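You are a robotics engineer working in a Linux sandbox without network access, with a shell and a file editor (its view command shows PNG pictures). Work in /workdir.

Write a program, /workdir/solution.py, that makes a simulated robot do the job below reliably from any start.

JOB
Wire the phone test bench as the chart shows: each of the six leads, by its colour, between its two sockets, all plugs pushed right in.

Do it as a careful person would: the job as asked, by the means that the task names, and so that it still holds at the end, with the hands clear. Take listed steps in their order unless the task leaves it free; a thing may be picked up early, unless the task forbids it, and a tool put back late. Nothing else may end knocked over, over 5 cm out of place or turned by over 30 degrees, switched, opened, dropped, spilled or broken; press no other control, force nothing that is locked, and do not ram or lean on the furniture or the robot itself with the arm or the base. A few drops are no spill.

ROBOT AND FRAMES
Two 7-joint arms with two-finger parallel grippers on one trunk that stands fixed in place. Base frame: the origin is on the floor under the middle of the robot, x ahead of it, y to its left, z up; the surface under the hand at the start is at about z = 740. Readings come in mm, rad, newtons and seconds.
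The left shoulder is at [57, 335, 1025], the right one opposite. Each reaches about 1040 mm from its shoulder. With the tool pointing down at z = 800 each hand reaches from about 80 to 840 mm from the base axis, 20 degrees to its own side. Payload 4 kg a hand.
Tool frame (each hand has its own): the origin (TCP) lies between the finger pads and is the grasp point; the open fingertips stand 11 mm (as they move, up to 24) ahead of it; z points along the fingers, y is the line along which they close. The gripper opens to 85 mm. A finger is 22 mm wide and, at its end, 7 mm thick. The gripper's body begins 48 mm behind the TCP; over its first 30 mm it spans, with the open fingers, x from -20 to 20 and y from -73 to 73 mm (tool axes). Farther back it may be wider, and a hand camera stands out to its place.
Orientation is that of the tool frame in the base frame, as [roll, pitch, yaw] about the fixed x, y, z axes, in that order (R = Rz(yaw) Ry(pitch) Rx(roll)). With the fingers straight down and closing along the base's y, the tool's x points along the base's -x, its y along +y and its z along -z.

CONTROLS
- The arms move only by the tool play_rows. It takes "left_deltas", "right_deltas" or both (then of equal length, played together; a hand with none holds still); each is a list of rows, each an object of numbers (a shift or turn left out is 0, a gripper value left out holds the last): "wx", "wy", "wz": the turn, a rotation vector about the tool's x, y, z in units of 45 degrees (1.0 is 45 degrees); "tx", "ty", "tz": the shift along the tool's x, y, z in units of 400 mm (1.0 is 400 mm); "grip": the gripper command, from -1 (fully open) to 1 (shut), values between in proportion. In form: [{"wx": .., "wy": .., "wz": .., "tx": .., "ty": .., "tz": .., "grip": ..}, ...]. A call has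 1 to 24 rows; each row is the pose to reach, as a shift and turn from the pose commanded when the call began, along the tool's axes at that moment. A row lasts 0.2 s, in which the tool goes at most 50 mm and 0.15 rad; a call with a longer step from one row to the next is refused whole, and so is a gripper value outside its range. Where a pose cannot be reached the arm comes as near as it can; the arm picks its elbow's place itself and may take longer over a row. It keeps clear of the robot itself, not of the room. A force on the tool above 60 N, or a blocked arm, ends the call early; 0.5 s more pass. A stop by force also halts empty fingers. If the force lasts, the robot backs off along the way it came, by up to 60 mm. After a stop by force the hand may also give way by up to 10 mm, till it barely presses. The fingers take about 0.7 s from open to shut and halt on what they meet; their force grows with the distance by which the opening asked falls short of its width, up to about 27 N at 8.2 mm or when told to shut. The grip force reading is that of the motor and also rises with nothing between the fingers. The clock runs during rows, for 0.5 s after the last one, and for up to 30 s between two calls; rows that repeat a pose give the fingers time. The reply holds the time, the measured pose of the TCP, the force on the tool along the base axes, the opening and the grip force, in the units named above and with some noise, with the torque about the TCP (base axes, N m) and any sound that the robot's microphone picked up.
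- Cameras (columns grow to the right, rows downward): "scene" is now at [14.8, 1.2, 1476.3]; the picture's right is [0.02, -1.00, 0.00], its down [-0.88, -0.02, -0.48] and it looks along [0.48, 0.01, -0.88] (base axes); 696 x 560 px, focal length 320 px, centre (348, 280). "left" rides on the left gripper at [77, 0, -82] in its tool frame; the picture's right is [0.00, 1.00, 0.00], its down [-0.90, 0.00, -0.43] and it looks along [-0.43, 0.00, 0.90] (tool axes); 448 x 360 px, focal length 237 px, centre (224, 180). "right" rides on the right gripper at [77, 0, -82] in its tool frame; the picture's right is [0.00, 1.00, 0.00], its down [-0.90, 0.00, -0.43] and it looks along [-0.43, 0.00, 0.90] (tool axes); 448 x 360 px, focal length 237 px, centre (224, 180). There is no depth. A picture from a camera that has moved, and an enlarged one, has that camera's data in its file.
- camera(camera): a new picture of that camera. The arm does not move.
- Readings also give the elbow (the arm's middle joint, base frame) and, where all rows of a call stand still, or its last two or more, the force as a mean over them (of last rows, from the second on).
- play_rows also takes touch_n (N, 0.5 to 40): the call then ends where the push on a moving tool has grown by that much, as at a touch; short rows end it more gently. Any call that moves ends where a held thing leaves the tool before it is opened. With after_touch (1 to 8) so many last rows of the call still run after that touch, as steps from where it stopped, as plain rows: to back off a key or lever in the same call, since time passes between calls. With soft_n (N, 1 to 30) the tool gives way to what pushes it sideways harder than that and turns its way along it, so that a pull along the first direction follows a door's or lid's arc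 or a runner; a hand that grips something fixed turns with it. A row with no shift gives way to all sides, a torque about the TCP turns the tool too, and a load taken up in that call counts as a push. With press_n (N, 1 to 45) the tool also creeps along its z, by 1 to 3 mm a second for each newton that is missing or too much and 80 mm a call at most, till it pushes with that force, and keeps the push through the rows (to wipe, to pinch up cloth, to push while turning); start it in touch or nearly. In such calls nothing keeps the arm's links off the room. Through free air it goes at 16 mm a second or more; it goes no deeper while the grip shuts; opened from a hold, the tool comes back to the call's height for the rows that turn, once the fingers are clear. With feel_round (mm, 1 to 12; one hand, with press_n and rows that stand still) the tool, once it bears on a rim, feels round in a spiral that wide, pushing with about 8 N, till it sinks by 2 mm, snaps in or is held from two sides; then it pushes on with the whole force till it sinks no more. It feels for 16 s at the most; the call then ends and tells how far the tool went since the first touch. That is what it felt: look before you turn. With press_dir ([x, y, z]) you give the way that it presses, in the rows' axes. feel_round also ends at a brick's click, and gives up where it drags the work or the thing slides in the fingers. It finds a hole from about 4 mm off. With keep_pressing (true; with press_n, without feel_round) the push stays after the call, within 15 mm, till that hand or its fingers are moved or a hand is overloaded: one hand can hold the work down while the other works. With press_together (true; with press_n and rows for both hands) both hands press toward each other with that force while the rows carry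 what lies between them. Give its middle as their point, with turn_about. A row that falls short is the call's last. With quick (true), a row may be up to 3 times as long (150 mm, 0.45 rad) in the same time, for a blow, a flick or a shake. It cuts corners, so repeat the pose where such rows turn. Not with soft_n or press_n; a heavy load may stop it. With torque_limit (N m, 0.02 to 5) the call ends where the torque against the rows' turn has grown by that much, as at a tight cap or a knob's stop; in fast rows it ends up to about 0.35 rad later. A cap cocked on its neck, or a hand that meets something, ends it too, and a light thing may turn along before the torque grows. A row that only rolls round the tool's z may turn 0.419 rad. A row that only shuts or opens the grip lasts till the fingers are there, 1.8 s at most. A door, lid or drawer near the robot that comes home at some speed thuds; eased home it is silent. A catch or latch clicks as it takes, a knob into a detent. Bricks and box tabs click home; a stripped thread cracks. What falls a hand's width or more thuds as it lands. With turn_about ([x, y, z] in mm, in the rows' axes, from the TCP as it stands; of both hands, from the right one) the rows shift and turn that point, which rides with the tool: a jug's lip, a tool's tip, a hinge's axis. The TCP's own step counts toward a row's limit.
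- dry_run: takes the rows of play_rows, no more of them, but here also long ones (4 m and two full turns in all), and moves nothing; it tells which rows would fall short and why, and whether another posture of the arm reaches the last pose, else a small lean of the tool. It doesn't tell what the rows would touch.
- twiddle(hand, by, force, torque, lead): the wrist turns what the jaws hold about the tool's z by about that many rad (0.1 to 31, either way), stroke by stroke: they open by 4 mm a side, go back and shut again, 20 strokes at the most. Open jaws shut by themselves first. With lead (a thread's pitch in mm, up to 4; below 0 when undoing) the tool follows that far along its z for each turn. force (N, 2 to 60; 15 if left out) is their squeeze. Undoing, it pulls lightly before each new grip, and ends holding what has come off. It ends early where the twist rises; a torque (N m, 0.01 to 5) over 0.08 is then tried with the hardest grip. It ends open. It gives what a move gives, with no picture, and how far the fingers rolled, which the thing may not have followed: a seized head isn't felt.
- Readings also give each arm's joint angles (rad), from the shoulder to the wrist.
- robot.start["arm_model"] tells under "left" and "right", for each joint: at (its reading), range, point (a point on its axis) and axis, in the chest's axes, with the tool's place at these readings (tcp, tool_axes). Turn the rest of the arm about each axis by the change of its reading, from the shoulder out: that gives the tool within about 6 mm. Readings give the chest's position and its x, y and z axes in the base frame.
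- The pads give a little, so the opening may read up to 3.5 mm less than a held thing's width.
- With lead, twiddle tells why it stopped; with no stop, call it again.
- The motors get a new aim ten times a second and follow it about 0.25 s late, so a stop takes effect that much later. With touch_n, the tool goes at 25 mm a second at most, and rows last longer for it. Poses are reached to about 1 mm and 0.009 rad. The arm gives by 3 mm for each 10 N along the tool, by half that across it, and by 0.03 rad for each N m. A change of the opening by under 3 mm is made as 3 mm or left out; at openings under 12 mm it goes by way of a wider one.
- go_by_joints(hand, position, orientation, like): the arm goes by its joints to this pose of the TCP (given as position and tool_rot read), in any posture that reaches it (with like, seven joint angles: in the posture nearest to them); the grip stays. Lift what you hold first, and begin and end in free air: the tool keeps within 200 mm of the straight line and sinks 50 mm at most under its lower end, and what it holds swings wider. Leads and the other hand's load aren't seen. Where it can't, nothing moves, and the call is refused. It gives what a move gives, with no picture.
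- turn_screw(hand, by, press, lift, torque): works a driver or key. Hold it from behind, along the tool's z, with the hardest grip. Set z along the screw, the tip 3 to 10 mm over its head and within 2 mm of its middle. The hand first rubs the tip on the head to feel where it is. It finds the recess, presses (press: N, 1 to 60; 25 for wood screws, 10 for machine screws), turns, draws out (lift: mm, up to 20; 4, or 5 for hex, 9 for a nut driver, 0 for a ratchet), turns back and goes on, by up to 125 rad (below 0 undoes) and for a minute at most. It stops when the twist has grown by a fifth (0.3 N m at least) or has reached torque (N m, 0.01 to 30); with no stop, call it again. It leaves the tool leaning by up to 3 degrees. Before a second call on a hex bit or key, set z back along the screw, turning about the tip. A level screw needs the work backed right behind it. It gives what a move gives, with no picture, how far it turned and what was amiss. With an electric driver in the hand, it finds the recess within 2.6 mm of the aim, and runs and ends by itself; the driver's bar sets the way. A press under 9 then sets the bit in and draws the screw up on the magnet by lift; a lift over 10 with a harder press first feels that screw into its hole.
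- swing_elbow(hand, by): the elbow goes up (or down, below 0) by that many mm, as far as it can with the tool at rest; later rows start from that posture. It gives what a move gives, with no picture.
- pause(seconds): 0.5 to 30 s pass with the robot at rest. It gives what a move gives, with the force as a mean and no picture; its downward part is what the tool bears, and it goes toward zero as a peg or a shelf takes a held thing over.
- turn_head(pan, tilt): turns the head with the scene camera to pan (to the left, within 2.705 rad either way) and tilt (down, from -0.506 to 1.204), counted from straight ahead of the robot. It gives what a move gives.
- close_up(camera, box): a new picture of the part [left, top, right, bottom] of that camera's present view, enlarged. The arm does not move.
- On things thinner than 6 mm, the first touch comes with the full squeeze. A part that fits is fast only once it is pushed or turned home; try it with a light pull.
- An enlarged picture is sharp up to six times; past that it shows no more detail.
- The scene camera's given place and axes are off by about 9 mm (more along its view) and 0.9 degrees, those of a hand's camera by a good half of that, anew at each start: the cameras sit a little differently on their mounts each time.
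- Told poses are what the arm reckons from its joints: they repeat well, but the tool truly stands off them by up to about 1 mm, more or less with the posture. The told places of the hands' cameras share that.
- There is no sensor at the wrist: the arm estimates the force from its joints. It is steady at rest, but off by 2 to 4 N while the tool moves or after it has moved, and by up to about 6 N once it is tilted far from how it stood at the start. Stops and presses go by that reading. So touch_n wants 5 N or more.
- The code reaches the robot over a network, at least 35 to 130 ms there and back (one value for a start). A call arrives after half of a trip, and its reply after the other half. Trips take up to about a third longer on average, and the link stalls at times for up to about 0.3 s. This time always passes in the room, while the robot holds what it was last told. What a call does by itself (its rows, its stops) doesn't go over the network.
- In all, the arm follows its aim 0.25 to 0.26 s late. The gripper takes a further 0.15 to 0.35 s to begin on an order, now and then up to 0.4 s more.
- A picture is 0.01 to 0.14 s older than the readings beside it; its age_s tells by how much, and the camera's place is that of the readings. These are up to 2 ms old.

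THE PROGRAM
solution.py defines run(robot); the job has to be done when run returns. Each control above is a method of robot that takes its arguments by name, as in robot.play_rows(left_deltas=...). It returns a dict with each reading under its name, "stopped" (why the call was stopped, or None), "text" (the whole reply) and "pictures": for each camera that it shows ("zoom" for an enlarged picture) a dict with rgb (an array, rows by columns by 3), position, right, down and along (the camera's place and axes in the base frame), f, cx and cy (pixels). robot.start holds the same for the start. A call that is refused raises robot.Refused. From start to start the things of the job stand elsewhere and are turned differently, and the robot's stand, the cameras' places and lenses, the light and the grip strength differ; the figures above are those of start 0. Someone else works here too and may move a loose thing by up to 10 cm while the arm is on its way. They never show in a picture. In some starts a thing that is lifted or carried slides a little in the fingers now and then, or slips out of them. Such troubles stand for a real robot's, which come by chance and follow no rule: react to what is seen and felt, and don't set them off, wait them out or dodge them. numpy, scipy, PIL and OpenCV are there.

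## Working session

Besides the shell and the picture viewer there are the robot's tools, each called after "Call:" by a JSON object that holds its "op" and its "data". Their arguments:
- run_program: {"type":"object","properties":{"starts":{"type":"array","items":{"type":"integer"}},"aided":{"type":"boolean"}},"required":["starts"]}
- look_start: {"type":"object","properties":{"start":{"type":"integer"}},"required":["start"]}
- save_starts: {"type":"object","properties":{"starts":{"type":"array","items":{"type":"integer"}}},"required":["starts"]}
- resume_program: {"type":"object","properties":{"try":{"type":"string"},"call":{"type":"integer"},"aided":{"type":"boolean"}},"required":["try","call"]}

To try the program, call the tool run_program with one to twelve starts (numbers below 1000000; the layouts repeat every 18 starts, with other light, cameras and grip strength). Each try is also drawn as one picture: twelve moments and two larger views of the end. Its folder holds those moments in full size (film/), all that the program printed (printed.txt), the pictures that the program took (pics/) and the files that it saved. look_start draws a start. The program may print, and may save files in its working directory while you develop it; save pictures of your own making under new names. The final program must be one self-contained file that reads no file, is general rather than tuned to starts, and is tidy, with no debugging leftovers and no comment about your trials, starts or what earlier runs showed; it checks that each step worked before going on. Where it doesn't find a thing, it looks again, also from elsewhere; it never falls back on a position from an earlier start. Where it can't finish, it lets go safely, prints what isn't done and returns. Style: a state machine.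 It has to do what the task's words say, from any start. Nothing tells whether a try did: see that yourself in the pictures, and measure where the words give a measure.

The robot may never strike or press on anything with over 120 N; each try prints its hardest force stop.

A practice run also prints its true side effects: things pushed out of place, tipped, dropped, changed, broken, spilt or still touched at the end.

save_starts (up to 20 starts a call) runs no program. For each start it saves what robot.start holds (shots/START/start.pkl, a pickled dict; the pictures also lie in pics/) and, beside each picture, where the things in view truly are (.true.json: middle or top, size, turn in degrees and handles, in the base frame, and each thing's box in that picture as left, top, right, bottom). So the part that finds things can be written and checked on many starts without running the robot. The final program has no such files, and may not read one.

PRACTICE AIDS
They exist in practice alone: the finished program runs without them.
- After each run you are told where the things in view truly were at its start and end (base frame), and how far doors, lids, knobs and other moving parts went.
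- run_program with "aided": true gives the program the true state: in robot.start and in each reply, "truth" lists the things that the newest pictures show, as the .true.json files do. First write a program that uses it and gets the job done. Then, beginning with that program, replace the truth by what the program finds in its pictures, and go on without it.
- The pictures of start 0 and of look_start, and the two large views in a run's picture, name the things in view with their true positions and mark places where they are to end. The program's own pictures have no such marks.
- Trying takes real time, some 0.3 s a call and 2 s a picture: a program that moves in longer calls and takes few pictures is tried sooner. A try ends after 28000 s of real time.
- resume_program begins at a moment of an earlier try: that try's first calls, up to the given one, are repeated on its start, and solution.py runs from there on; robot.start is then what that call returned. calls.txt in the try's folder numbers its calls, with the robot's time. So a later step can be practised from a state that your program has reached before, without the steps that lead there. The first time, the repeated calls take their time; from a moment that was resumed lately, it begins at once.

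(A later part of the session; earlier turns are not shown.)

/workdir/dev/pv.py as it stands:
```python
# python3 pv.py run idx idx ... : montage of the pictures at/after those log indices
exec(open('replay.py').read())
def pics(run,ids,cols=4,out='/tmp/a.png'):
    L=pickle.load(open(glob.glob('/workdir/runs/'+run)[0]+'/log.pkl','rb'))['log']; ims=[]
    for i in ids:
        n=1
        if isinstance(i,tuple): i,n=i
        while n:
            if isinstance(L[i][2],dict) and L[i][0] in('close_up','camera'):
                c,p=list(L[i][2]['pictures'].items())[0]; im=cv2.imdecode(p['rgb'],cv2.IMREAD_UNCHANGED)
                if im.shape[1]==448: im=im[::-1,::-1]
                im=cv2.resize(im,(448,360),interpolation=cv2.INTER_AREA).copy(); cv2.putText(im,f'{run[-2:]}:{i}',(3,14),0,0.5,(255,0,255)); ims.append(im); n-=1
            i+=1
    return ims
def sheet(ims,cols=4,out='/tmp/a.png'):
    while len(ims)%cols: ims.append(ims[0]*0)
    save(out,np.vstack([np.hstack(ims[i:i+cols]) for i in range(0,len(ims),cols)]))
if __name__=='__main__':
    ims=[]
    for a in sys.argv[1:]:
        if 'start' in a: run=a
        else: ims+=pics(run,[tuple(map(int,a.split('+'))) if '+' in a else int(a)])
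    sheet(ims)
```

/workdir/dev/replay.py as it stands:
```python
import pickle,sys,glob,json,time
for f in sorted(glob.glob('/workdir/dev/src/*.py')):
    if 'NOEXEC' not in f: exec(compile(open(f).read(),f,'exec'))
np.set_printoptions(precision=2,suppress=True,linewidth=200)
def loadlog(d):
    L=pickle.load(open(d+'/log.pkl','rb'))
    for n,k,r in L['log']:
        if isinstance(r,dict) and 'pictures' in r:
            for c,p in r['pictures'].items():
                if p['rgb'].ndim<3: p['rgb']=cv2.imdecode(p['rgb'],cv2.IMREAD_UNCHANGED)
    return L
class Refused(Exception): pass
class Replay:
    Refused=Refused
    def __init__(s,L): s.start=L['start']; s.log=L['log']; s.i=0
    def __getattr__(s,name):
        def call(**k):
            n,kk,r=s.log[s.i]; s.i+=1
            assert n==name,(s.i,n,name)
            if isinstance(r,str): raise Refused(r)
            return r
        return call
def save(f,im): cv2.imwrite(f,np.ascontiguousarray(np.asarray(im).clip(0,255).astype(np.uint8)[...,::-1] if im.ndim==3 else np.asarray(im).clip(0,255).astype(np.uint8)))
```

Call:
{"op": "run_program", "data": {"starts": [67,69,70,72,73,74,75,76,78,79,80,86]}}

```text
start 67: the program ran to its end; ended at 1237 s after 719 calls; force stops 0; side effects: none; picture: runs/026_start67/film.png
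truly, at the start (base frame, mm): black lead middle [512.0, -23.0, 742.0]; black plug middle [526.0, 296.0, 745.0], turned -3.0 degrees; black plug middle [494.0, -342.0, 745.0], turned 177.0 degrees; green lead middle [543.0, 223.0, 743.0]; green plug middle [554.0, 372.0, 745.0], turned -4.0 degrees; green plug middle [531.0, 74.0, 745.0], turned 176.0 degrees; white lead middle [532.0, -230.0, 742.0]; white plug middle [546.0, -38.0, 744.0], turned -4.0 degrees; white plug middle [516.0, -421.0, 744.0], turned 176.0 degrees; red lead middle [636.0, 239.0, 743.0]; red plug middle [655.0, 397.0, 745.0], turned -6.0 degrees; red plug middle [616.0, 80.0, 745.0], turned 177.0 degrees; blue lead middle [591.0, -179.0, 742.0]; blue plug middle [598.0, -2.0, 744.0], turned -2.0 degrees; blue plug middle [582.0, -354.0, 744.0], turned 178.0 degrees; yellow lead middle [632.0, 17.0, 744.0]
truly, at the end (base frame, mm): black lead middle [699.0, -28.0, 807.0]; black plug middle [710.0, 207.0, 815.0], turned 90.0 degrees; black plug middle [710.0, -265.0, 786.0], turned 46.0 degrees; green lead middle [724.0, 311.0, 871.0]; green plug middle [710.0, 335.0, 781.0], turned 89.0 degrees; green plug middle [710.0, 245.0, 815.0], turned 90.0 degrees; white lead middle [715.0, 16.0, 824.0]; white plug middle [710.0, 128.0, 817.0], turned 91.0 degrees; white plug middle [710.0, -94.0, 785.0], turned 89.0 degrees; red lead middle [719.0, 120.0, 842.0]; red plug middle [710.0, 169.0, 815.0], turned 90.0 degrees; red plug middle [710.0, 39.0, 797.0], turned 90.0 degrees; blue lead middle [735.0, -215.0, 853.0]; blue plug middle [710.0, -136.0, 785.0], turned 91.0 degrees; blue plug middle [710.0, -319.0, 788.0], turned 90.0 degrees; yellow lead middle [744.0, -99.0, 869.0]

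start 69: the program ran to its end; ended at 1047 s after 602 calls; force stops 0; side effects: none; picture: runs/026_start69/film.png
truly, at the start (base frame, mm): black lead middle [340.0, 42.0, 742.0]; black plug middle [331.0, 362.0, 745.0], turned 1.0 degrees; black plug middle [345.0, -277.0, 745.0], turned -179.0 degrees; green lead middle [394.0, 268.0, 743.0]; green plug middle [377.0, 417.0, 745.0], turned 6.0 degrees; green plug middle [410.0, 120.0, 745.0], turned -174.0 degrees; white lead middle [380.0, -150.0, 742.0]; white plug middle [376.0, 42.0, 744.0], turned 1.0 degrees; white plug middle [382.0, -342.0, 744.0], turned -179.0 degrees; red lead middle [462.0, 292.0, 743.0]; red plug middle [462.0, 452.0, 745.0], turned 0.0 degrees; red plug middle [460.0, 133.0, 745.0], turned 180.0 degrees; blue lead middle [458.0, -184.0, 742.0]; blue plug middle [432.0, -9.0, 744.0], turned 8.0 degrees; blue plug middle [480.0, -359.0, 744.0], turned -172.0 degrees; yellow lead middle [510.0, 128.0, 742.0]
truly, at the end (base frame, mm): black lead middle [550.0, 27.0, 808.0]; black plug middle [560.0, 257.0, 815.0], turned 135.0 degrees; black plug middle [560.0, -215.0, 785.0], turned 89.0 degrees; green lead middle [569.0, 362.0, 873.0]; green plug middle [560.0, 385.0, 781.0], turned 65.0 degrees; green plug middle [560.0, 295.0, 815.0], turned 116.0 degrees; white lead middle [567.0, 71.0, 824.0]; white plug middle [560.0, 178.0, 817.0], turned 89.0 degrees; white plug middle [560.0, -44.0, 785.0], turned 92.0 degrees; red lead middle [594.0, 165.0, 862.0]; red plug middle [560.0, 219.0, 815.0], turned 115.0 degrees; red plug middle [560.0, 89.0, 797.0], turned 90.0 degrees; blue lead middle [571.0, -179.0, 807.0]; blue plug middle [560.0, -86.0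, 785.0], turned 91.0 degrees; blue plug middle [560.0, -269.0, 788.0], turned 90.0 degrees; yellow lead middle [605.0, -54.0, 835.0]

start 70: the program ran to its end; ended at 1035 s after 600 calls; force stops 0; side effects: none; picture: runs/026_start70/film.png
truly, at the start (base frame, mm): black lead middle [344.0, -107.0, 742.0]; black plug middle [346.0, 213.0, 745.0], turned -1.0 degrees; black plug middle [339.0, -426.0, 745.0], turned 179.0 degrees; green lead middle [372.0, 227.0, 743.0]; green plug middle [369.0, 376.0, 745.0], turned 1.0 degrees; green plug middle [374.0, 77.0, 745.0], turned -179.0 degrees; white lead middle [387.0, -249.0, 742.0]; white plug middle [392.0, -57.0, 744.0], turned -2.0 degrees; white plug middle [379.0, -441.0, 744.0], turned 178.0 degrees; red lead middle [457.0, 189.0, 743.0]; red plug middle [491.0, 345.0, 745.0], turned -13.0 degrees; red plug middle [420.0, 34.0, 745.0], turned 167.0 degrees; blue lead middle [481.0, -284.0, 742.0]; blue plug middle [435.0, -113.0, 744.0], turned 15.0 degrees; blue plug middle [524.0, -454.0, 744.0], turned -165.0 degrees; yellow lead middle [481.0, -54.0, 742.0]
truly, at the end (base frame, mm): black lead middle [549.0, -79.0, 806.0]; black plug middle [560.0, 157.0, 815.0], turned 90.0 degrees; black plug middle [560.0, -315.0, 785.0], turned 45.0 degrees; green lead middle [577.0, 260.0, 870.0]; green plug middle [560.0, 285.0, 781.0], turned 115.0 degrees; green plug middle [560.0, 195.0, 815.0], turned 90.0 degrees; white lead middle [571.0, -32.0, 833.0]; white plug middle [560.0, 78.0, 817.0], turned 89.0 degrees; white plug middle [560.0, -144.0, 785.0], turned 89.0 degrees; red lead middle [590.0, 68.0, 865.0]; red plug middle [560.0, 119.0, 815.0], turned 91.0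 degrees; red plug middle [560.0, -11.0, 797.0], turned 90.0 degrees; blue lead middle [571.0, -280.0, 807.0]; blue plug middle [560.0, -186.0, 785.0], turned 91.0 degrees; blue plug middle [560.0, -369.0, 788.0], turned 90.0 degrees; yellow lead middle [602.0, -170.0, 857.0]

start 72: the program ran to its end; ended at 1161 s after 635 calls; force stops 0; side effects: none; picture: runs/026_start72/film.png
truly, at the start (base frame, mm): black lead middle [305.0, 21.0, 742.0]; black plug middle [310.0, 341.0, 745.0], turned -1.0 degrees; black plug middle [296.0, -298.0, 745.0], turned 179.0 degrees; green lead middle [342.0, 235.0, 743.0]; green plug middle [347.0, 384.0, 745.0], turned -2.0 degrees; green plug middle [335.0, 85.0, 745.0], turned 178.0 degrees; white lead middle [365.0, -236.0, 742.0]; white plug middle [355.0, -45.0, 744.0], turned 3.0 degrees; white plug middle [374.0, -428.0, 744.0], turned -177.0 degrees; red lead middle [443.0, 232.0, 744.0]; red plug middle [448.0, 386.0, 745.0], turned -19.0 degrees; red plug middle [484.0, 82.0, 746.0], turned -167.0 degrees; blue lead middle [393.0, -162.0, 742.0]; blue plug middle [390.0, 15.0, 744.0], turned 1.0 degrees; blue plug middle [394.0, -338.0, 744.0], turned -179.0 degrees; yellow lead middle [450.0, 78.0, 742.0]
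truly, at the end (base frame, mm): black lead middle [503.0, -24.0, 812.0]; black plug middle [510.0, 207.0, 815.0], turned 136.0 degrees; black plug middle [510.0, -265.0, 785.0], turned 66.0 degrees; green lead middle [519.0, 310.0, 874.0]; green plug middle [510.0, 335.0, 781.0], turned 40.0 degrees; green plug middle [510.0, 245.0, 815.0], turned 115.0 degrees; white lead middle [514.0, 14.0, 826.0]; white plug middle [510.0, 128.0, 817.0], turned 90.0 degrees; white plug middle [510.0, -94.0, 785.0], turned 89.0 degrees; red lead middle [545.0, 111.0, 864.0]; red plug middle [510.0, 169.0, 815.0], turned 114.0 degrees; red plug middle [510.0, 39.0, 797.0], turned 179.0 degrees; blue lead middle [523.0, -225.0, 804.0]; blue plug middle [510.0, -136.0, 785.0], turned 90.0 degrees; blue plug middle [510.0, -319.0, 788.0], turned 89.0 degrees; yellow lead middle [549.0, -101.0, 834.0]

start 73: the program ran to its end; ended at 1830 s after 892 calls; force stops 0; side effects: none; picture: runs/026_start73/film.png
truly, at the start (base frame, mm): black lead middle [306.0, -31.0, 742.0]; black plug middle [286.0, 288.0, 745.0], turned 3.0 degrees; black plug middle [322.0, -350.0, 745.0], turned -177.0 degrees; green lead middle [345.0, 117.0, 743.0]; green plug middle [344.0, 266.0, 745.0], turned 0.0 degrees; green plug middle [344.0, -33.0, 745.0], turned 180.0 degrees; white lead middle [460.0, -323.0, 742.0]; white plug middle [454.0, -131.0, 744.0], turned 1.0 degrees; white plug middle [463.0, -515.0, 744.0], turned -179.0 degrees; red lead middle [438.0, 175.0, 743.0]; red plug middle [414.0, 332.0, 745.0], turned 8.0 degrees; red plug middle [461.0, 17.0, 745.0], turned -172.0 degrees; blue lead middle [385.0, -309.0, 742.0]; blue plug middle [381.0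, -133.0, 744.0], turned 1.0 degrees; blue plug middle [386.0, -485.0, 744.0], turned -179.0 degrees; yellow lead middle [430.0, -91.0, 742.0]
truly, at the end (base frame, mm): black lead middle [248.0, 252.0, 465.0]; black plug middle [278.0, 271.0, 750.0], turned -64.0 degrees; green lead middle [521.0, 213.0, 872.0]; green plug middle [510.0, 235.0, 781.0], turned 116.0 degrees; green plug middle [510.0, 145.0, 815.0], turned 114.0 degrees; white lead middle [515.0, -69.0, 819.0]; white plug middle [510.0, 28.0, 817.0], turned 91.0 degrees; white plug middle [511.0, -194.0, 785.0], turned -89.0 degrees; red lead middle [544.0, 26.0, 866.0]; red plug middle [510.0, 69.0, 815.0], turned 90.0 degrees; red plug middle [510.0, -61.0, 798.0], turned 179.0 degrees; blue lead middle [518.0, -339.0, 809.0]; blue plug middle [510.0, -236.0, 785.0], turned 90.0 degrees; blue plug middle [510.0, -419.0, 788.0], turned 90.0 degrees; yellow lead middle [553.0, -200.0, 832.0]; yellow plug middle [510.0, -109.0, 797.0], turned 90.0 degrees

start 74: the program ran to its end; ended at 1191 s after 673 calls; force stops 0; side effects: none; picture: runs/026_start74/film.png
truly, at the start (base frame, mm): black lead middle [494.0, 32.0, 742.0]; black plug middle [483.0, 352.0, 745.0], turned 2.0 degrees; black plug middle [502.0, -287.0, 745.0], turned -178.0 degrees; green lead middle [579.0, 255.0, 743.0]; green plug middle [580.0, 404.0, 745.0], turned -1.0 degrees; green plug middle [577.0, 105.0, 745.0], turned 179.0 degrees; white lead middle [521.0, -203.0, 742.0]; white plug middle [524.0, -12.0, 744.0], turned -1.0 degrees; white plug middle [514.0, -395.0, 744.0], turned 179.0 degrees; red lead middle [594.0, 172.0, 743.0]; red plug middle [597.0, 331.0, 745.0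], turned -1.0 degrees; red plug middle [590.0, 12.0, 745.0], turned 179.0 degrees; blue lead middle [637.0, -240.0, 742.0]; blue plug middle [654.0, -65.0, 744.0], turned -3.0 degrees; blue plug middle [616.0, -414.0, 744.0], turned 174.0 degrees; yellow lead middle [638.0, -89.0, 743.0]
truly, at the end (base frame, mm): black lead middle [700.0, -76.0, 806.0]; black plug middle [710.0, 157.0, 815.0], turned 90.0 degrees; black plug middle [710.0, -315.0, 785.0], turned 90.0 degrees; green lead middle [740.0, 260.0, 860.0]; green plug middle [710.0, 285.0, 781.0], turned 40.0 degrees; green plug middle [710.0, 195.0, 815.0], turned 115.0 degrees; white lead middle [716.0, -36.0, 823.0]; white plug middle [710.0, 78.0, 817.0], turned 90.0 degrees; white plug middle [710.0, -144.0, 785.0], turned 90.0 degrees; red lead middle [743.0, 66.0, 863.0]; red plug middle [710.0, 119.0, 815.0], turned 115.0 degrees; red plug middle [710.0, -11.0, 797.0], turned 90.0 degrees; blue lead middle [721.0, -271.0, 808.0]; blue plug middle [710.0, -186.0, 785.0], turned 90.0 degrees; blue plug middle [710.0, -369.0, 788.0], turned 89.0 degrees; yellow lead middle [761.0, -164.0, 828.0]

start 75: the program ran to its end; ended at 1318 s after 763 calls; force stops 0; side effects: none; picture: runs/026_start75/film.png
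truly, at the start (base frame, mm): black lead middle [408.0, -59.0, 743.0]; black plug middle [474.0, 247.0, 745.0], turned -32.0 degrees; black plug middle [392.0, -377.0, 745.0], turned 178.0 degrees; green lead middle [414.0, 234.0, 743.0]; green plug middle [394.0, 382.0, 745.0], turned 7.0 degrees; green plug middle [432.0, 86.0, 745.0], turned -173.0 degrees; white lead middle [437.0, -273.0, 742.0]; white plug middle [431.0, -82.0, 744.0], turned 2.0 degrees; white plug middle [441.0, -466.0, 744.0], turned -179.0 degrees; red lead middle [520.0, 68.0, 744.0]; red plug middle [481.0, 220.0, 745.0], turned -1.0 degrees; red plug middle [579.0, -79.0, 745.0], turned -162.0 degrees; blue lead middle [511.0, -181.0, 742.0]; blue plug middle [498.0, -5.0, 744.0], turned 4.0 degrees; blue plug middle [514.0, -357.0, 744.0], turned -180.0 degrees; yellow lead middle [542.0, -48.0, 742.0]
truly, at the end (base frame, mm): black lead middle [593.0, -79.0, 807.0]; black plug middle [610.0, 157.0, 815.0], turned 89.0 degrees; green lead middle [625.0, 260.0, 872.0]; green plug middle [610.0, 285.0, 781.0], turned 65.0 degrees; green plug middle [610.0, 195.0, 815.0], turned 90.0 degrees; white lead middle [637.0, -46.0, 877.0]; white plug middle [610.0, 78.0, 817.0], turned 90.0 degrees; white plug middle [610.0, -144.0, 785.0], turned 91.0 degrees; red lead middle [608.0, 67.0, 885.0]; red plug middle [610.0, 119.0, 815.0], turned 67.0 degrees; red plug middle [610.0, -11.0, 797.0], turned -179.0 degrees; blue lead middle [621.0, -278.0, 869.0]; blue plug middle [610.0, -186.0, 785.0], turned 90.0 degrees; blue plug middle [610.0, -369.0, 788.0], turned 90.0 degrees; yellow lead middle [624.0, -153.0, 804.0]; yellow plug middle [610.0, -59.0, 797.0], turned 90.0 degrees

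start 76: the program ran to its end; ended at 2067 s after 1207 calls; force stops 1, the hardest at 67 N; side effects: none; picture: runs/026_start76/film.png
truly, at the start (base frame, mm): black lead middle [367.0, -35.0, 743.0]; black plug middle [354.0, 284.0, 745.0], turned -2.0 degrees; black plug middle [378.0, -355.0, 745.0], turned -178.0 degrees; green lead middle [367.0, 194.0, 743.0]; green plug middle [396.0, 341.0, 745.0], turned -11.0 degrees; green plug middle [337.0, 48.0, 745.0], turned 170.0 degrees; white lead middle [400.0, -238.0, 742.0]; white plug middle [394.0, -46.0, 744.0], turned 1.0 degrees; white plug middle [403.0, -430.0, 744.0], turned -179.0 degrees; red lead middle [485.0, 191.0, 743.0]; red plug middle [521.0, 346.0, 745.0], turned -13.0 degrees; red plug middle [447.0, 36.0, 745.0], turned 167.0 degrees; blue lead middle [473.0, -308.0, 742.0]; blue plug middle [436.0, -135.0, 744.0], turned 12.0 degrees; blue plug middle [507.0, -480.0, 744.0], turned -168.0 degrees; yellow lead middle [494.0, -32.0, 742.0]
truly, at the end (base frame, mm): black lead middle [550.0, -125.0, 805.0]; black plug middle [560.0, 107.0, 815.0], turned 90.0 degrees; black plug middle [560.0, -365.0, 785.0], turned 115.0 degrees; green lead middle [577.0, 210.0, 870.0]; green plug middle [560.0, 235.0, 781.0], turned 114.0 degrees; green plug middle [560.0, 145.0, 815.0], turned 91.0 degrees; white lead middle [583.0, -94.0, 880.0]; white plug middle [560.0, 28.0, 817.0], turned 90.0 degrees; white plug middle [560.0, -193.0, 785.0], turned 90.0 degrees; red lead middle [561.0, 10.0, 822.0]; red plug middle [560.0, 69.0, 815.0], turned 89.0 degrees; red plug middle [560.0, -61.0, 797.0], turned 90.0 degrees; blue lead middle [597.0, -338.0, 840.0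]; blue plug middle [560.0, -236.0, 785.0], turned 91.0 degrees; blue plug middle [560.0, -419.0, 788.0], turned 89.0 degrees; yellow lead middle [548.0, -225.0, 805.0]

start 78: the program ran to its end; ended at 1152 s after 662 calls; force stops 0; side effects: none; picture: runs/026_start78/film.png
truly, at the start (base frame, mm): black lead middle [363.0, -82.0, 742.0]; black plug middle [352.0, 237.0, 745.0], turned 2.0 degrees; black plug middle [371.0, -402.0, 745.0], turned -178.0 degrees; green lead middle [410.0, 195.0, 743.0]; green plug middle [395.0, 343.0, 745.0], turned 5.0 degrees; green plug middle [423.0, 45.0, 745.0], turned -175.0 degrees; white lead middle [491.0, -320.0, 742.0]; white plug middle [514.0, -130.0, 744.0], turned -7.0 degrees; white plug middle [466.0, -511.0, 744.0], turned 173.0 degrees; red lead middle [478.0, 170.0, 743.0]; red plug middle [484.0, 329.0, 745.0], turned -3.0 degrees; red plug middle [469.0, 10.0, 745.0], turned 177.0 degrees; blue lead middle [438.0, -276.0, 742.0]; blue plug middle [437.0, -99.0, 744.0], turned 0.0 degrees; blue plug middle [437.0, -451.0, 744.0], turned -180.0 degrees; yellow lead middle [498.0, 7.0, 742.0]
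truly, at the end (base frame, mm): black lead middle [549.0, -127.0, 807.0]; black plug middle [560.0, 107.0, 815.0], turned 90.0 degrees; black plug middle [560.0, -365.0, 785.0], turned 71.0 degrees; green lead middle [576.0, 210.0, 871.0]; green plug middle [560.0, 235.0, 781.0], turned 115.0 degrees; green plug middle [560.0, 145.0, 815.0], turned 90.0 degrees; white lead middle [573.0, -86.0, 829.0]; white plug middle [560.0, 28.0, 817.0], turned 90.0 degrees; white plug middle [560.0, -194.0, 785.0], turned 90.0 degrees; red lead middle [590.0, 10.0, 873.0]; red plug middle [560.0, 69.0, 815.0], turned 90.0 degrees; red plug middle [560.0, -61.0, 797.0], turned 150.0 degrees; blue lead middle [576.0, -334.0, 867.0]; blue plug middle [560.0, -236.0, 785.0], turned 89.0 degrees; blue plug middle [560.0, -419.0, 788.0], turned 90.0 degrees; yellow lead middle [608.0, -205.0, 815.0]

start 79: the program ran to its end; ended at 1164 s after 658 calls; force stops 0; side effects: none; picture: runs/026_start79/film.png
truly, at the start (base frame, mm): black lead middle [380.0, -36.0, 742.0]; black plug middle [377.0, 284.0, 745.0], turned 0.0 degrees; black plug middle [380.0, -355.0, 745.0], turned -180.0 degrees; green lead middle [445.0, 253.0, 743.0]; green plug middle [459.0, 402.0, 745.0], turned -6.0 degrees; green plug middle [428.0, 105.0, 745.0], turned 174.0 degrees; white lead middle [521.0, -215.0, 742.0]; white plug middle [527.0, -25.0, 744.0], turned 5.0 degrees; white plug middle [492.0, -405.0, 744.0], turned 169.0 degrees; red lead middle [541.0, 298.0, 743.0]; red plug middle [573.0, 454.0, 745.0], turned -12.0 degrees; red plug middle [506.0, 142.0, 745.0], turned 168.0 degrees; blue lead middle [470.0, -88.0, 742.0]; blue plug middle [466.0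, 89.0, 744.0], turned 1.0 degrees; blue plug middle [473.0, -264.0, 744.0], turned -179.0 degrees; yellow lead middle [567.0, -54.0, 742.0]
truly, at the end (base frame, mm): black lead middle [600.0, -27.0, 806.0]; black plug middle [610.0, 207.0, 815.0], turned 90.0 degrees; black plug middle [610.0, -265.0, 785.0], turned 90.0 degrees; green lead middle [627.0, 310.0, 871.0]; green plug middle [610.0, 335.0, 781.0], turned 90.0 degrees; green plug middle [610.0, 245.0, 815.0], turned 90.0 degrees; white lead middle [624.0, 22.0, 837.0]; white plug middle [611.0, 128.0, 817.0], turned 90.0 degrees; white plug middle [611.0, -94.0, 785.0], turned 92.0 degrees; red lead middle [648.0, 115.0, 860.0]; red plug middle [610.0, 169.0, 815.0], turned 41.0 degrees; red plug middle [610.0, 39.0, 797.0], turned 90.0 degrees; blue lead middle [628.0, -231.0, 868.0]; blue plug middle [610.0, -136.0, 785.0], turned 90.0 degrees; blue plug middle [611.0, -319.0, 788.0], turned 90.0 degrees; yellow lead middle [653.0, -101.0, 835.0]

start 80: the program ran to its end; ended at 1105 s after 665 calls; force stops 0; side effects: none; picture: runs/026_start80/film.png
truly, at the start (base frame, mm): black lead middle [342.0, -43.0, 742.0]; black plug middle [368.0, 275.0, 745.0], turned -5.0 degrees; black plug middle [312.0, -361.0, 745.0], turned 175.0 degrees; green lead middle [321.0, 272.0, 743.0]; green plug middle [309.0, 421.0, 745.0], turned 4.0 degrees; green plug middle [331.0, 122.0, 745.0], turned -176.0 degrees; white lead middle [383.0, -177.0, 743.0]; white plug middle [360.0, 13.0, 744.0], turned 7.0 degrees; white plug middle [423.0, -364.0, 744.0], turned -159.0 degrees; red lead middle [404.0, 289.0, 743.0]; red plug middle [428.0, 446.0, 745.0], turned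 -9.0 degrees; red plug middle [378.0, 132.0, 745.0], turned 171.0 degrees; blue lead middle [396.0, -258.0, 742.0]; blue plug middle [392.0, -85.0, 744.0], turned 13.0 degrees; blue plug middle [391.0, -432.0, 744.0], turned -177.0 degrees; yellow lead middle [417.0, -25.0, 742.0]
truly, at the end (base frame, mm): black lead middle [505.0, -30.0, 816.0]; black plug middle [510.0, 207.0, 815.0], turned 91.0 degrees; black plug middle [510.0, -265.0, 788.0], turned 45.0 degrees; green lead middle [526.0, 310.0, 871.0]; green plug middle [510.0, 335.0, 781.0], turned 39.0 degrees; green plug middle [510.0, 245.0, 815.0], turned 89.0 degrees; white lead middle [518.0, 15.0, 828.0]; white plug middle [510.0, 128.0, 817.0], turned 91.0 degrees; white plug middle [510.0, -94.0, 785.0], turned 90.0 degrees; red lead middle [510.0, 110.0, 822.0]; red plug middle [510.0, 169.0, 815.0], turned 91.0 degrees; red plug middle [510.0, 39.0, 797.0], turned 90.0 degrees; blue lead middle [521.0, -238.0, 804.0]; blue plug middle [510.0, -136.0, 785.0], turned 90.0 degrees; blue plug middle [511.0, -319.0, 790.0], turned 90.0 degrees; yellow lead middle [539.0, -102.0, 876.0]

start 86: the program ran to its end; ended at 1355 s after 745 calls; force stops 0; side effects: none; picture: runs/026_start86/film.png
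truly, at the start (base frame, mm): black lead middle [290.0, 148.0, 742.0]; black plug middle [292.0, 467.0, 745.0], turned -1.0 degrees; black plug middle [284.0, -172.0, 745.0], turned 179.0 degrees; green lead middle [351.0, 350.0, 743.0]; green plug middle [363.0, 499.0, 745.0], turned -5.0 degrees; green plug middle [337.0, 201.0, 745.0], turned 175.0 degrees; white lead middle [468.0, -191.0, 742.0]; white plug middle [463.0, 1.0, 744.0], turned 1.0 degrees; white plug middle [471.0, -383.0, 744.0], turned -179.0 degrees; red lead middle [413.0, 290.0, 743.0]; red plug middle [422.0, 449.0, 745.0], turned -4.0 degrees; red plug middle [402.0, 130.0, 745.0], turned 176.0 degrees; blue lead middle [384.0, -55.0, 742.0]; blue plug middle [334.0, 115.0, 744.0], turned 16.0 degrees; blue plug middle [431.0, -225.0, 744.0], turned -164.0 degrees; yellow lead middle [442.0, 87.0, 742.0]
truly, at the end (base frame, mm): black lead middle [507.0, 13.0, 816.0]; black plug middle [510.0, 257.0, 815.0], turned 134.0 degrees; black plug middle [510.0, -215.0, 785.0], turned 90.0 degrees; green lead middle [520.0, 360.0, 874.0]; green plug middle [510.0, 385.0, 781.0], turned 40.0 degrees; green plug middle [510.0, 295.0, 815.0], turned 115.0 degrees; white lead middle [515.0, 43.0, 823.0]; white plug middle [510.0, 178.0, 817.0], turned -90.0 degrees; white plug middle [510.0, -44.0, 785.0], turned 90.0 degrees; red lead middle [544.0, 166.0, 862.0]; red plug middle [510.0, 219.0, 815.0], turned 90.0 degrees; red plug middle [510.0, 89.0, 797.0], turned 89.0 degrees; blue lead middle [551.0, -182.0, 835.0]; blue plug middle [510.0, -86.0, 785.0], turned 90.0 degrees; blue plug middle [510.0, -269.0, 788.0], turned 87.0 degrees; yellow lead middle [491.0, -58.0, 835.0]
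```

```bash
cd /workdir/dev; python3 sm.py 026 -b | cut -c1-260 | awk '/^#/{p=($2~/start(67|73|75|76|80)/)} p||/^#/||/!(the|no|some|there|stop)/'
```

```text
# 026_start67
yel met.out r45 c1.3 (-102,117,110) @95 HI f0.86 pi-0.17/0.57 rim-1.3 p15(-6.2) tilt -8.2 11.6 12.0 P10.3/17N? h-1.8/.4 wwwwww P7.7/18N? wwwww P5.7/18N? www P1.9/18N
red met.in l45 c1.2 (-92,59,-90) @209 f0.8 !stop@221 !stop@left !stop@left
whi sup.usb r45 c1.3 (-164,-26,85) @229 f0.95 h3.0/. p2(-1.0) P-0.7/16N
whi tes.in r30 c3.1 (-123,-160,-125) @275 f0.9 z8.02 pi-0.13/0.43 !the fingers stand 17.6 mm apart on a plug of 16.0 mm 286
red met.in l37 c1.7 (-94,54,-95) @515 f0.8 LAY(-178,184;0,0) p3(-3.1) tilt -3.1 11.4 11.0 P0.9/17N
bla sup.minu l45 c1.5 (-183,306,85) @614 f0.73 p2(-2.3) tilt -1.7 11.3 10.7 P0.0/16N
bla pho.minu r45 c1.3 (-220,-310,-110) @657 f0.65 p2(-0.2) P3.8/20N? ww P0.9/20N !END 12 1233.5 1284 cpu 65
  seen: sup.usb -1.4/.26
# 026_start69
# 026_start70
# 026_start72
# 026_start73
red sup.plus r45 c1.2 (-99,442,100) @51 f0.89 LAY(-164,9;0,-35) p2(-0.3) P-0.1/15N
yel pho.plus r45 c2.4 (-90,-206,-95) @143 f0.93 LAY(-147,41;0,35) p2(-0.7) P0.3/15N
whi sup.usb r37 c1.6 (-56,-18,90) @233 f0.92 h1.8/.7 LAY(-238,299;0,70) p2(-0.1) P-0.5/16N
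whi tes.in l45 c2.0 (-185,289,130) @280 HI f0.85 p2(-0.2) P2.8/19N? wwwwwww P-3.8/19N
blu tes.out r61 c2.6 (-130,-20,95) @336 f0.73 h2.0/.8 LAY(-204,-309;40,-70) p2(-0.3) P-0.2/18N
gre sup.eart l45 c1.8 (-168,56,-90) @423 f0.93 p2(0.1) P0.1/16N !stop@461 !stop@left !stop@left
gre ear.poin l45 c1.6 (-144,370,180) @468 f0.78 z7.25 pi-0.21/0.34 p2(-0.3) P4.7/21N? w P0.4/21N
bla sup.minu l45 c1.1 (-227,397,95) @515 f0.79 LAY(-188,-258;20,-70) p2(-1.7) P0.2/15N
unplug black call 565 1099.0 regrip 10.8 LAY(-147,-272;20,-70) rim1.2 p2(0.2) P-0.1/15N
bla pho.minu r53 c3.2 (-171,-299,-105) @613 f0.7 rim1.4 p2(0.1) P1.1/19N !something is caught under the plug in phone minus 647
bla pho.minu r45 c3.0 (-183,-303,-150) @660 f0.74 rim1.4 p2(-0.1) P1.0/18N !something is caught under the plug in phone minus 692
unplug black call 705 1370.9 regrip 10.8 LAY(-228,-240;20,-70) p2(-0.1) P0.1/17N
unplug black call 752 1482.4 regrip 10.8
bla sup.minu r30 c2.9 (-224,378,40) @775 f0.8 z10.07 pi0.16/0.42 replanned None !the black plug lies awkwardly 784 !the black lead cannot be taken anywhere 790
bla sup.minu r30 c2.9 (-224,378,40) @797 f0.67 z8.4 pi0.11/0.56 replanned None !the black plug lies awkwardly 806 !the black lead cannot be taken anywhere 812
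bla sup.minu r30 c2.9 (-224,378,40) @819 f0.76 z10.44 pi0.15/0.41 replanned None !the black plug lies awkwardly 828 !the black lead cannot be taken anywhere 834
bla sup.minu r30 c2.9 (-224,378,40) @841 f0.67 z8.41 pi0.17/0.58 replanned None !the black plug lies awkwardly 850 !the black lead cannot be taken anywhere 856
bla sup.minu r30 c2.9 (-224,378,40) @863 f0.86 z8.37 pi0.17/0.59 replanned None !the black plug lies awkwardly 872 !the black lead cannot be taken anywhere 878 !PRINT Not done: black lead in supply minus; black lead in phone minus !END 10 1827.3 1887 cpu 134
  seen: sup.usb 1.2/.3
# 026_start74
# 026_start75
red sup.plus r45 c1.3 (-129,281,90) @51 f0.91 h1.8/.9 LAY(-200,57;0,0) p8(1.3) P10.4/13N? wwwwwwww P-2.1/20N? wwwww P-3.0/20N? !the red plug does not snap into supply plus 137 !stop@142
whi tes.in l45 c1.5 (-106,-172,-120) @195 HI f0.86 pi-0.14/0.35 twist 9 p3(-0.3) P4.9/20N? wwwwwwww P1.9/21N? wwww P-4.3/21N
red met.in l45 c1.3 (-122,-21,-120) @267 HI f0.88 pi-0.13/0.57 p5(0.0) P4.0/20N? ww P-0.3/20N
red sup.plus r37 c1.8 (-94,262,95) @326 f0.76 p2(-0.4) P2.0/19N? h-3.2/.1 wwww P-0.4/19N
yel met.out r37 c1.8 (-80,218,85) @383 f0.94 LAY(-169,-259;0,-35) p2(-0.4) P-0.4/18N
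yel pho.plus r45 c1.8 (-155,-274,-130) @433 f0.9 rim-1.0 p2(-0.7) P3.3/19N? ww P-0.3/19N
gre sup.eart l45 c1.3 (-178,125,-85) @664 f0.77 rim1.1 p2(-0.2) P4.5/20N? ww P-0.2/20N
gre ear.poin l30 c2.7 (-114,378,170) @711 f0.83 pi-0.07/0.73 p2(-0.0) P-0.1/17N !END 12 1313.9 1403 cpu 62
  seen: sup.usb -0.4/.38
# 026_start76
red met.in l45 c1.3 (-116,126,-105) @51 f0.83 LAY(-178,184;0,35) p15(-7.1) tilt -9.7 13.1 12.2 P1.1/16N
yel pho.plus r45 c1.9 (-80,-147,-95) @182 HI f0.91 LAY(-147,41;0,35) p2(-1.7) P-0.1/17N
yel met.out r45 c1.2 (-155,71,125) @231 HI f0.91 !stop@241 !something is in the fingers' way 241
yel met.out r45 c1.2 (-155,71,125) @249 HI f0.92 !stop@259 !something is in the fingers' way 259
unplug yellow call 267 486.2 regrip 10.8 h3.2/.2 h-3.2/.3 LAY(-210,-6;0,35) rim1.0 p2(0.0) P-0.1/17N
yel met.out r45 c1.3 (-196,29,170) @310 HI f0.91 pi-0.07/0.83 !stop@320 !something is in the fingers' way 320
yel met.out r45 c1.3 (-196,29,170) @328 HI f0.89 z7.19 !stop@338 !something is in the fingers' way 338
unplug yellow call 346 636.6 regrip 10.8 LAY(-147,41;0,0) p2(-1.5) P-0.3/18N
yel met.out r45 c1.2 (-118,65,130) @389 f0.9 h2.2/.1 !stop@404 !stop@right !stop@right
unplug yellow call 412 773.8 regrip 10.8 h3.0/.6 h-3.2/0.1 !the right arm did not arrive: out of reach 426
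whi tes.in l45 c1.6 (-111,-169,-120) @476 HI f0.81 pi-0.16/0.44 !stop@486 !something is in the fingers' way 486
whi tes.in l45 c1.6 (-112,-167,-125) @494 HI f0.86 pi-0.18/0.41 p2(-0.4) P4.3/20N? h3.8/. wwwwwwww P-4.2/20N
blu tes.out r53 c1.8 (-126,-23,100) @551 f0.74 h3.5/.3 LAY(-171,-342;0,35) rim1.6 p2(-0.8) P-3.1/15N
blu pho.usb r53 c2.0 (-156,-370,-140) @603 f0.86 rim-1.8 p3(-2.1) tilt -1.8 3.9 3.9 P0.1/16N
bla sup.minu r45 c1.4 (-207,395,90) @656 f0.66 h2.8/.6 p2(-0.7) P-0.0/16N
gre ear.poin l37 c2.4 (-108,396,170) @785 f0.66 pi-0.24/0.5 p3(-2.7) tilt -2.3 11.3 10.6 P0.3/17N
yel met.out l45 c1.6 (-74,-167,-60) @832 f0.94 LAY(-169,241;0,0) h1.8/.3 p2(-1.8) P6.5/17N? wwwwwwww P-0.9/21N
yel pho.plus r45 c1.5 (-160,204,130) @900 f0.94 h1.8/. p2(-1.6) P-0.1/15N !stop@936 !wd !stop@937 !wd !stop@938 !wd !stop@939 !stop@right !stop@right !stop@941 !wd !stop@942 !wd !stop@943 !wd
doubt meter out call 957 1719.6 regrip 12.5 h-2.2/.4 P0.4/19N?
yel pho.plus r30 c3.6 (-127,29,150) @995 f0.95 p2(0.1) P-0.2/16N !stop@1032 !wd !stop@1034 !stop@right !stop@right search left [] 1058 search right [[-29.0, -101.0,
unplug yellow call 1069 1867.8 !the right arm cannot get back to phone plus 1069 search left [] 1078 search right [] 1084
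unplug yellow call 1089 1887.7 !the right arm cannot get back to phone plus 1089
yel met.out r30 c2.4 (-182,-530,100) @1093 f0.93 h2.2/.2 p3(-2.8) tilt -2.5 11.3 10.8 P-0.1/16N
yel pho.plus r45 c2.2 (-41,-297,-55) @1155 f0.82 p2(-1.5) P-0.3/17N !END 12 2063.7 2193 cpu 105
  seen: sup.usb 1.7/.33, met.out 3.2/.44, sup.usb 1.7/.33, pho.plu -0.2/.07, sup.usb 1.7/.33, met.out -1.4/.18, sup.usb 1.7/.33, pho.plu -1.8/.15, sup.usb 1.7/.32
# 026_start78
# 026_start79
# 026_start80
red met.in l45 c1.2 (-135,121,-100) @51 HI f0.88 LAY(-178,184;0,70) p5(-4.8) tilt -5.9 11.9 11.0 P0.4/16N
red sup.plus r45 c1.7 (-157,203,155) @108 HI f0.93 pi-0.2/0.53 rim-1.0 p3(-3.4) tilt -3.5 11.5 11.1 P0.2/19N
yel met.out r37 c2.2 (-86,107,110) @199 f0.94 h2.0/.4 p5(-4.0) tilt -4.5 11.3 10.9 P0.4/16N
whi sup.usb r45 c1.3 (-151,25,95) @252 f0.96 !stop@262 !stop@1.3 h2.2/.3 p2(-0.8) P-0.9/16N
blu tes.out r53 c1.9 (-122,-73,105) @340 f0.9 h2.2/. LAY(-219,-291;0,-35) p3(-2.5) tilt -2.6 5.2 5.2 P-0.0/17N
blu pho.usb r61 c3.4 (-216,-326,-175) @391 HI f0.68 pi-0.22/0.23 h-3.2/.1 p2(-0.3) P3.5/20N? !the blue plug has slid back between the fingers 424
bla sup.minu r45 c1.3 (-143,288,90) @564 f0.67 h2.5/.5 p2(-2.1) tilt -1.3 11.3 10.6 P0.1/17N
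bla pho.minu l45 c1.7 (-195,-323,-105) @609 f0.68 p2(-1.3) P0.6/18N !END 12 1102.5 1259 cpu 77
  seen: pho.usb 1.7/.77, ear.poi 0.2/.36
# 026_start86
yel pho.plus l37 c1.7 (-52,-177,-85) @141 HI f0.92 !PRINT there is no room to lay out the yellow lead !there is no room to lay out the yellow lead 156
yel pho.plus l45 c1.6 (-65,-231,-95) @405 HI f0.88 !PRINT there is no room to lay out the yellow lead !there is no room to lay out the yellow lead 420
bla sup.minu r45 c1.7 (-207,272,110) @477 f0.67 h1.8/1.2 p2(-1.7) P-0.1/16N !the yellow lead cannot be taken anywhere 520
yel pho.plus l37 c1.8 (-120,-18,-170) @618 f0.88 !PRINT there is no room to lay out the yellow lead !there is no room to lay out the yellow lead 633
```

```bash
cd /workdir/dev; python3 pv.py 026_start73 560+4 609+1 615+6 655+2 662+6 700+1 746+2 770+2; ls ../runs/026_start73/film | head -20
```

```text
00_0s.png
01_87s.png
02_194s.png
03_410s.png
04_637s.png
05_857s.png
06_1081s.png
07_1371s.png
08_1560s.png
09_1680s.png
10_1768s.png
11_1830s.png
```

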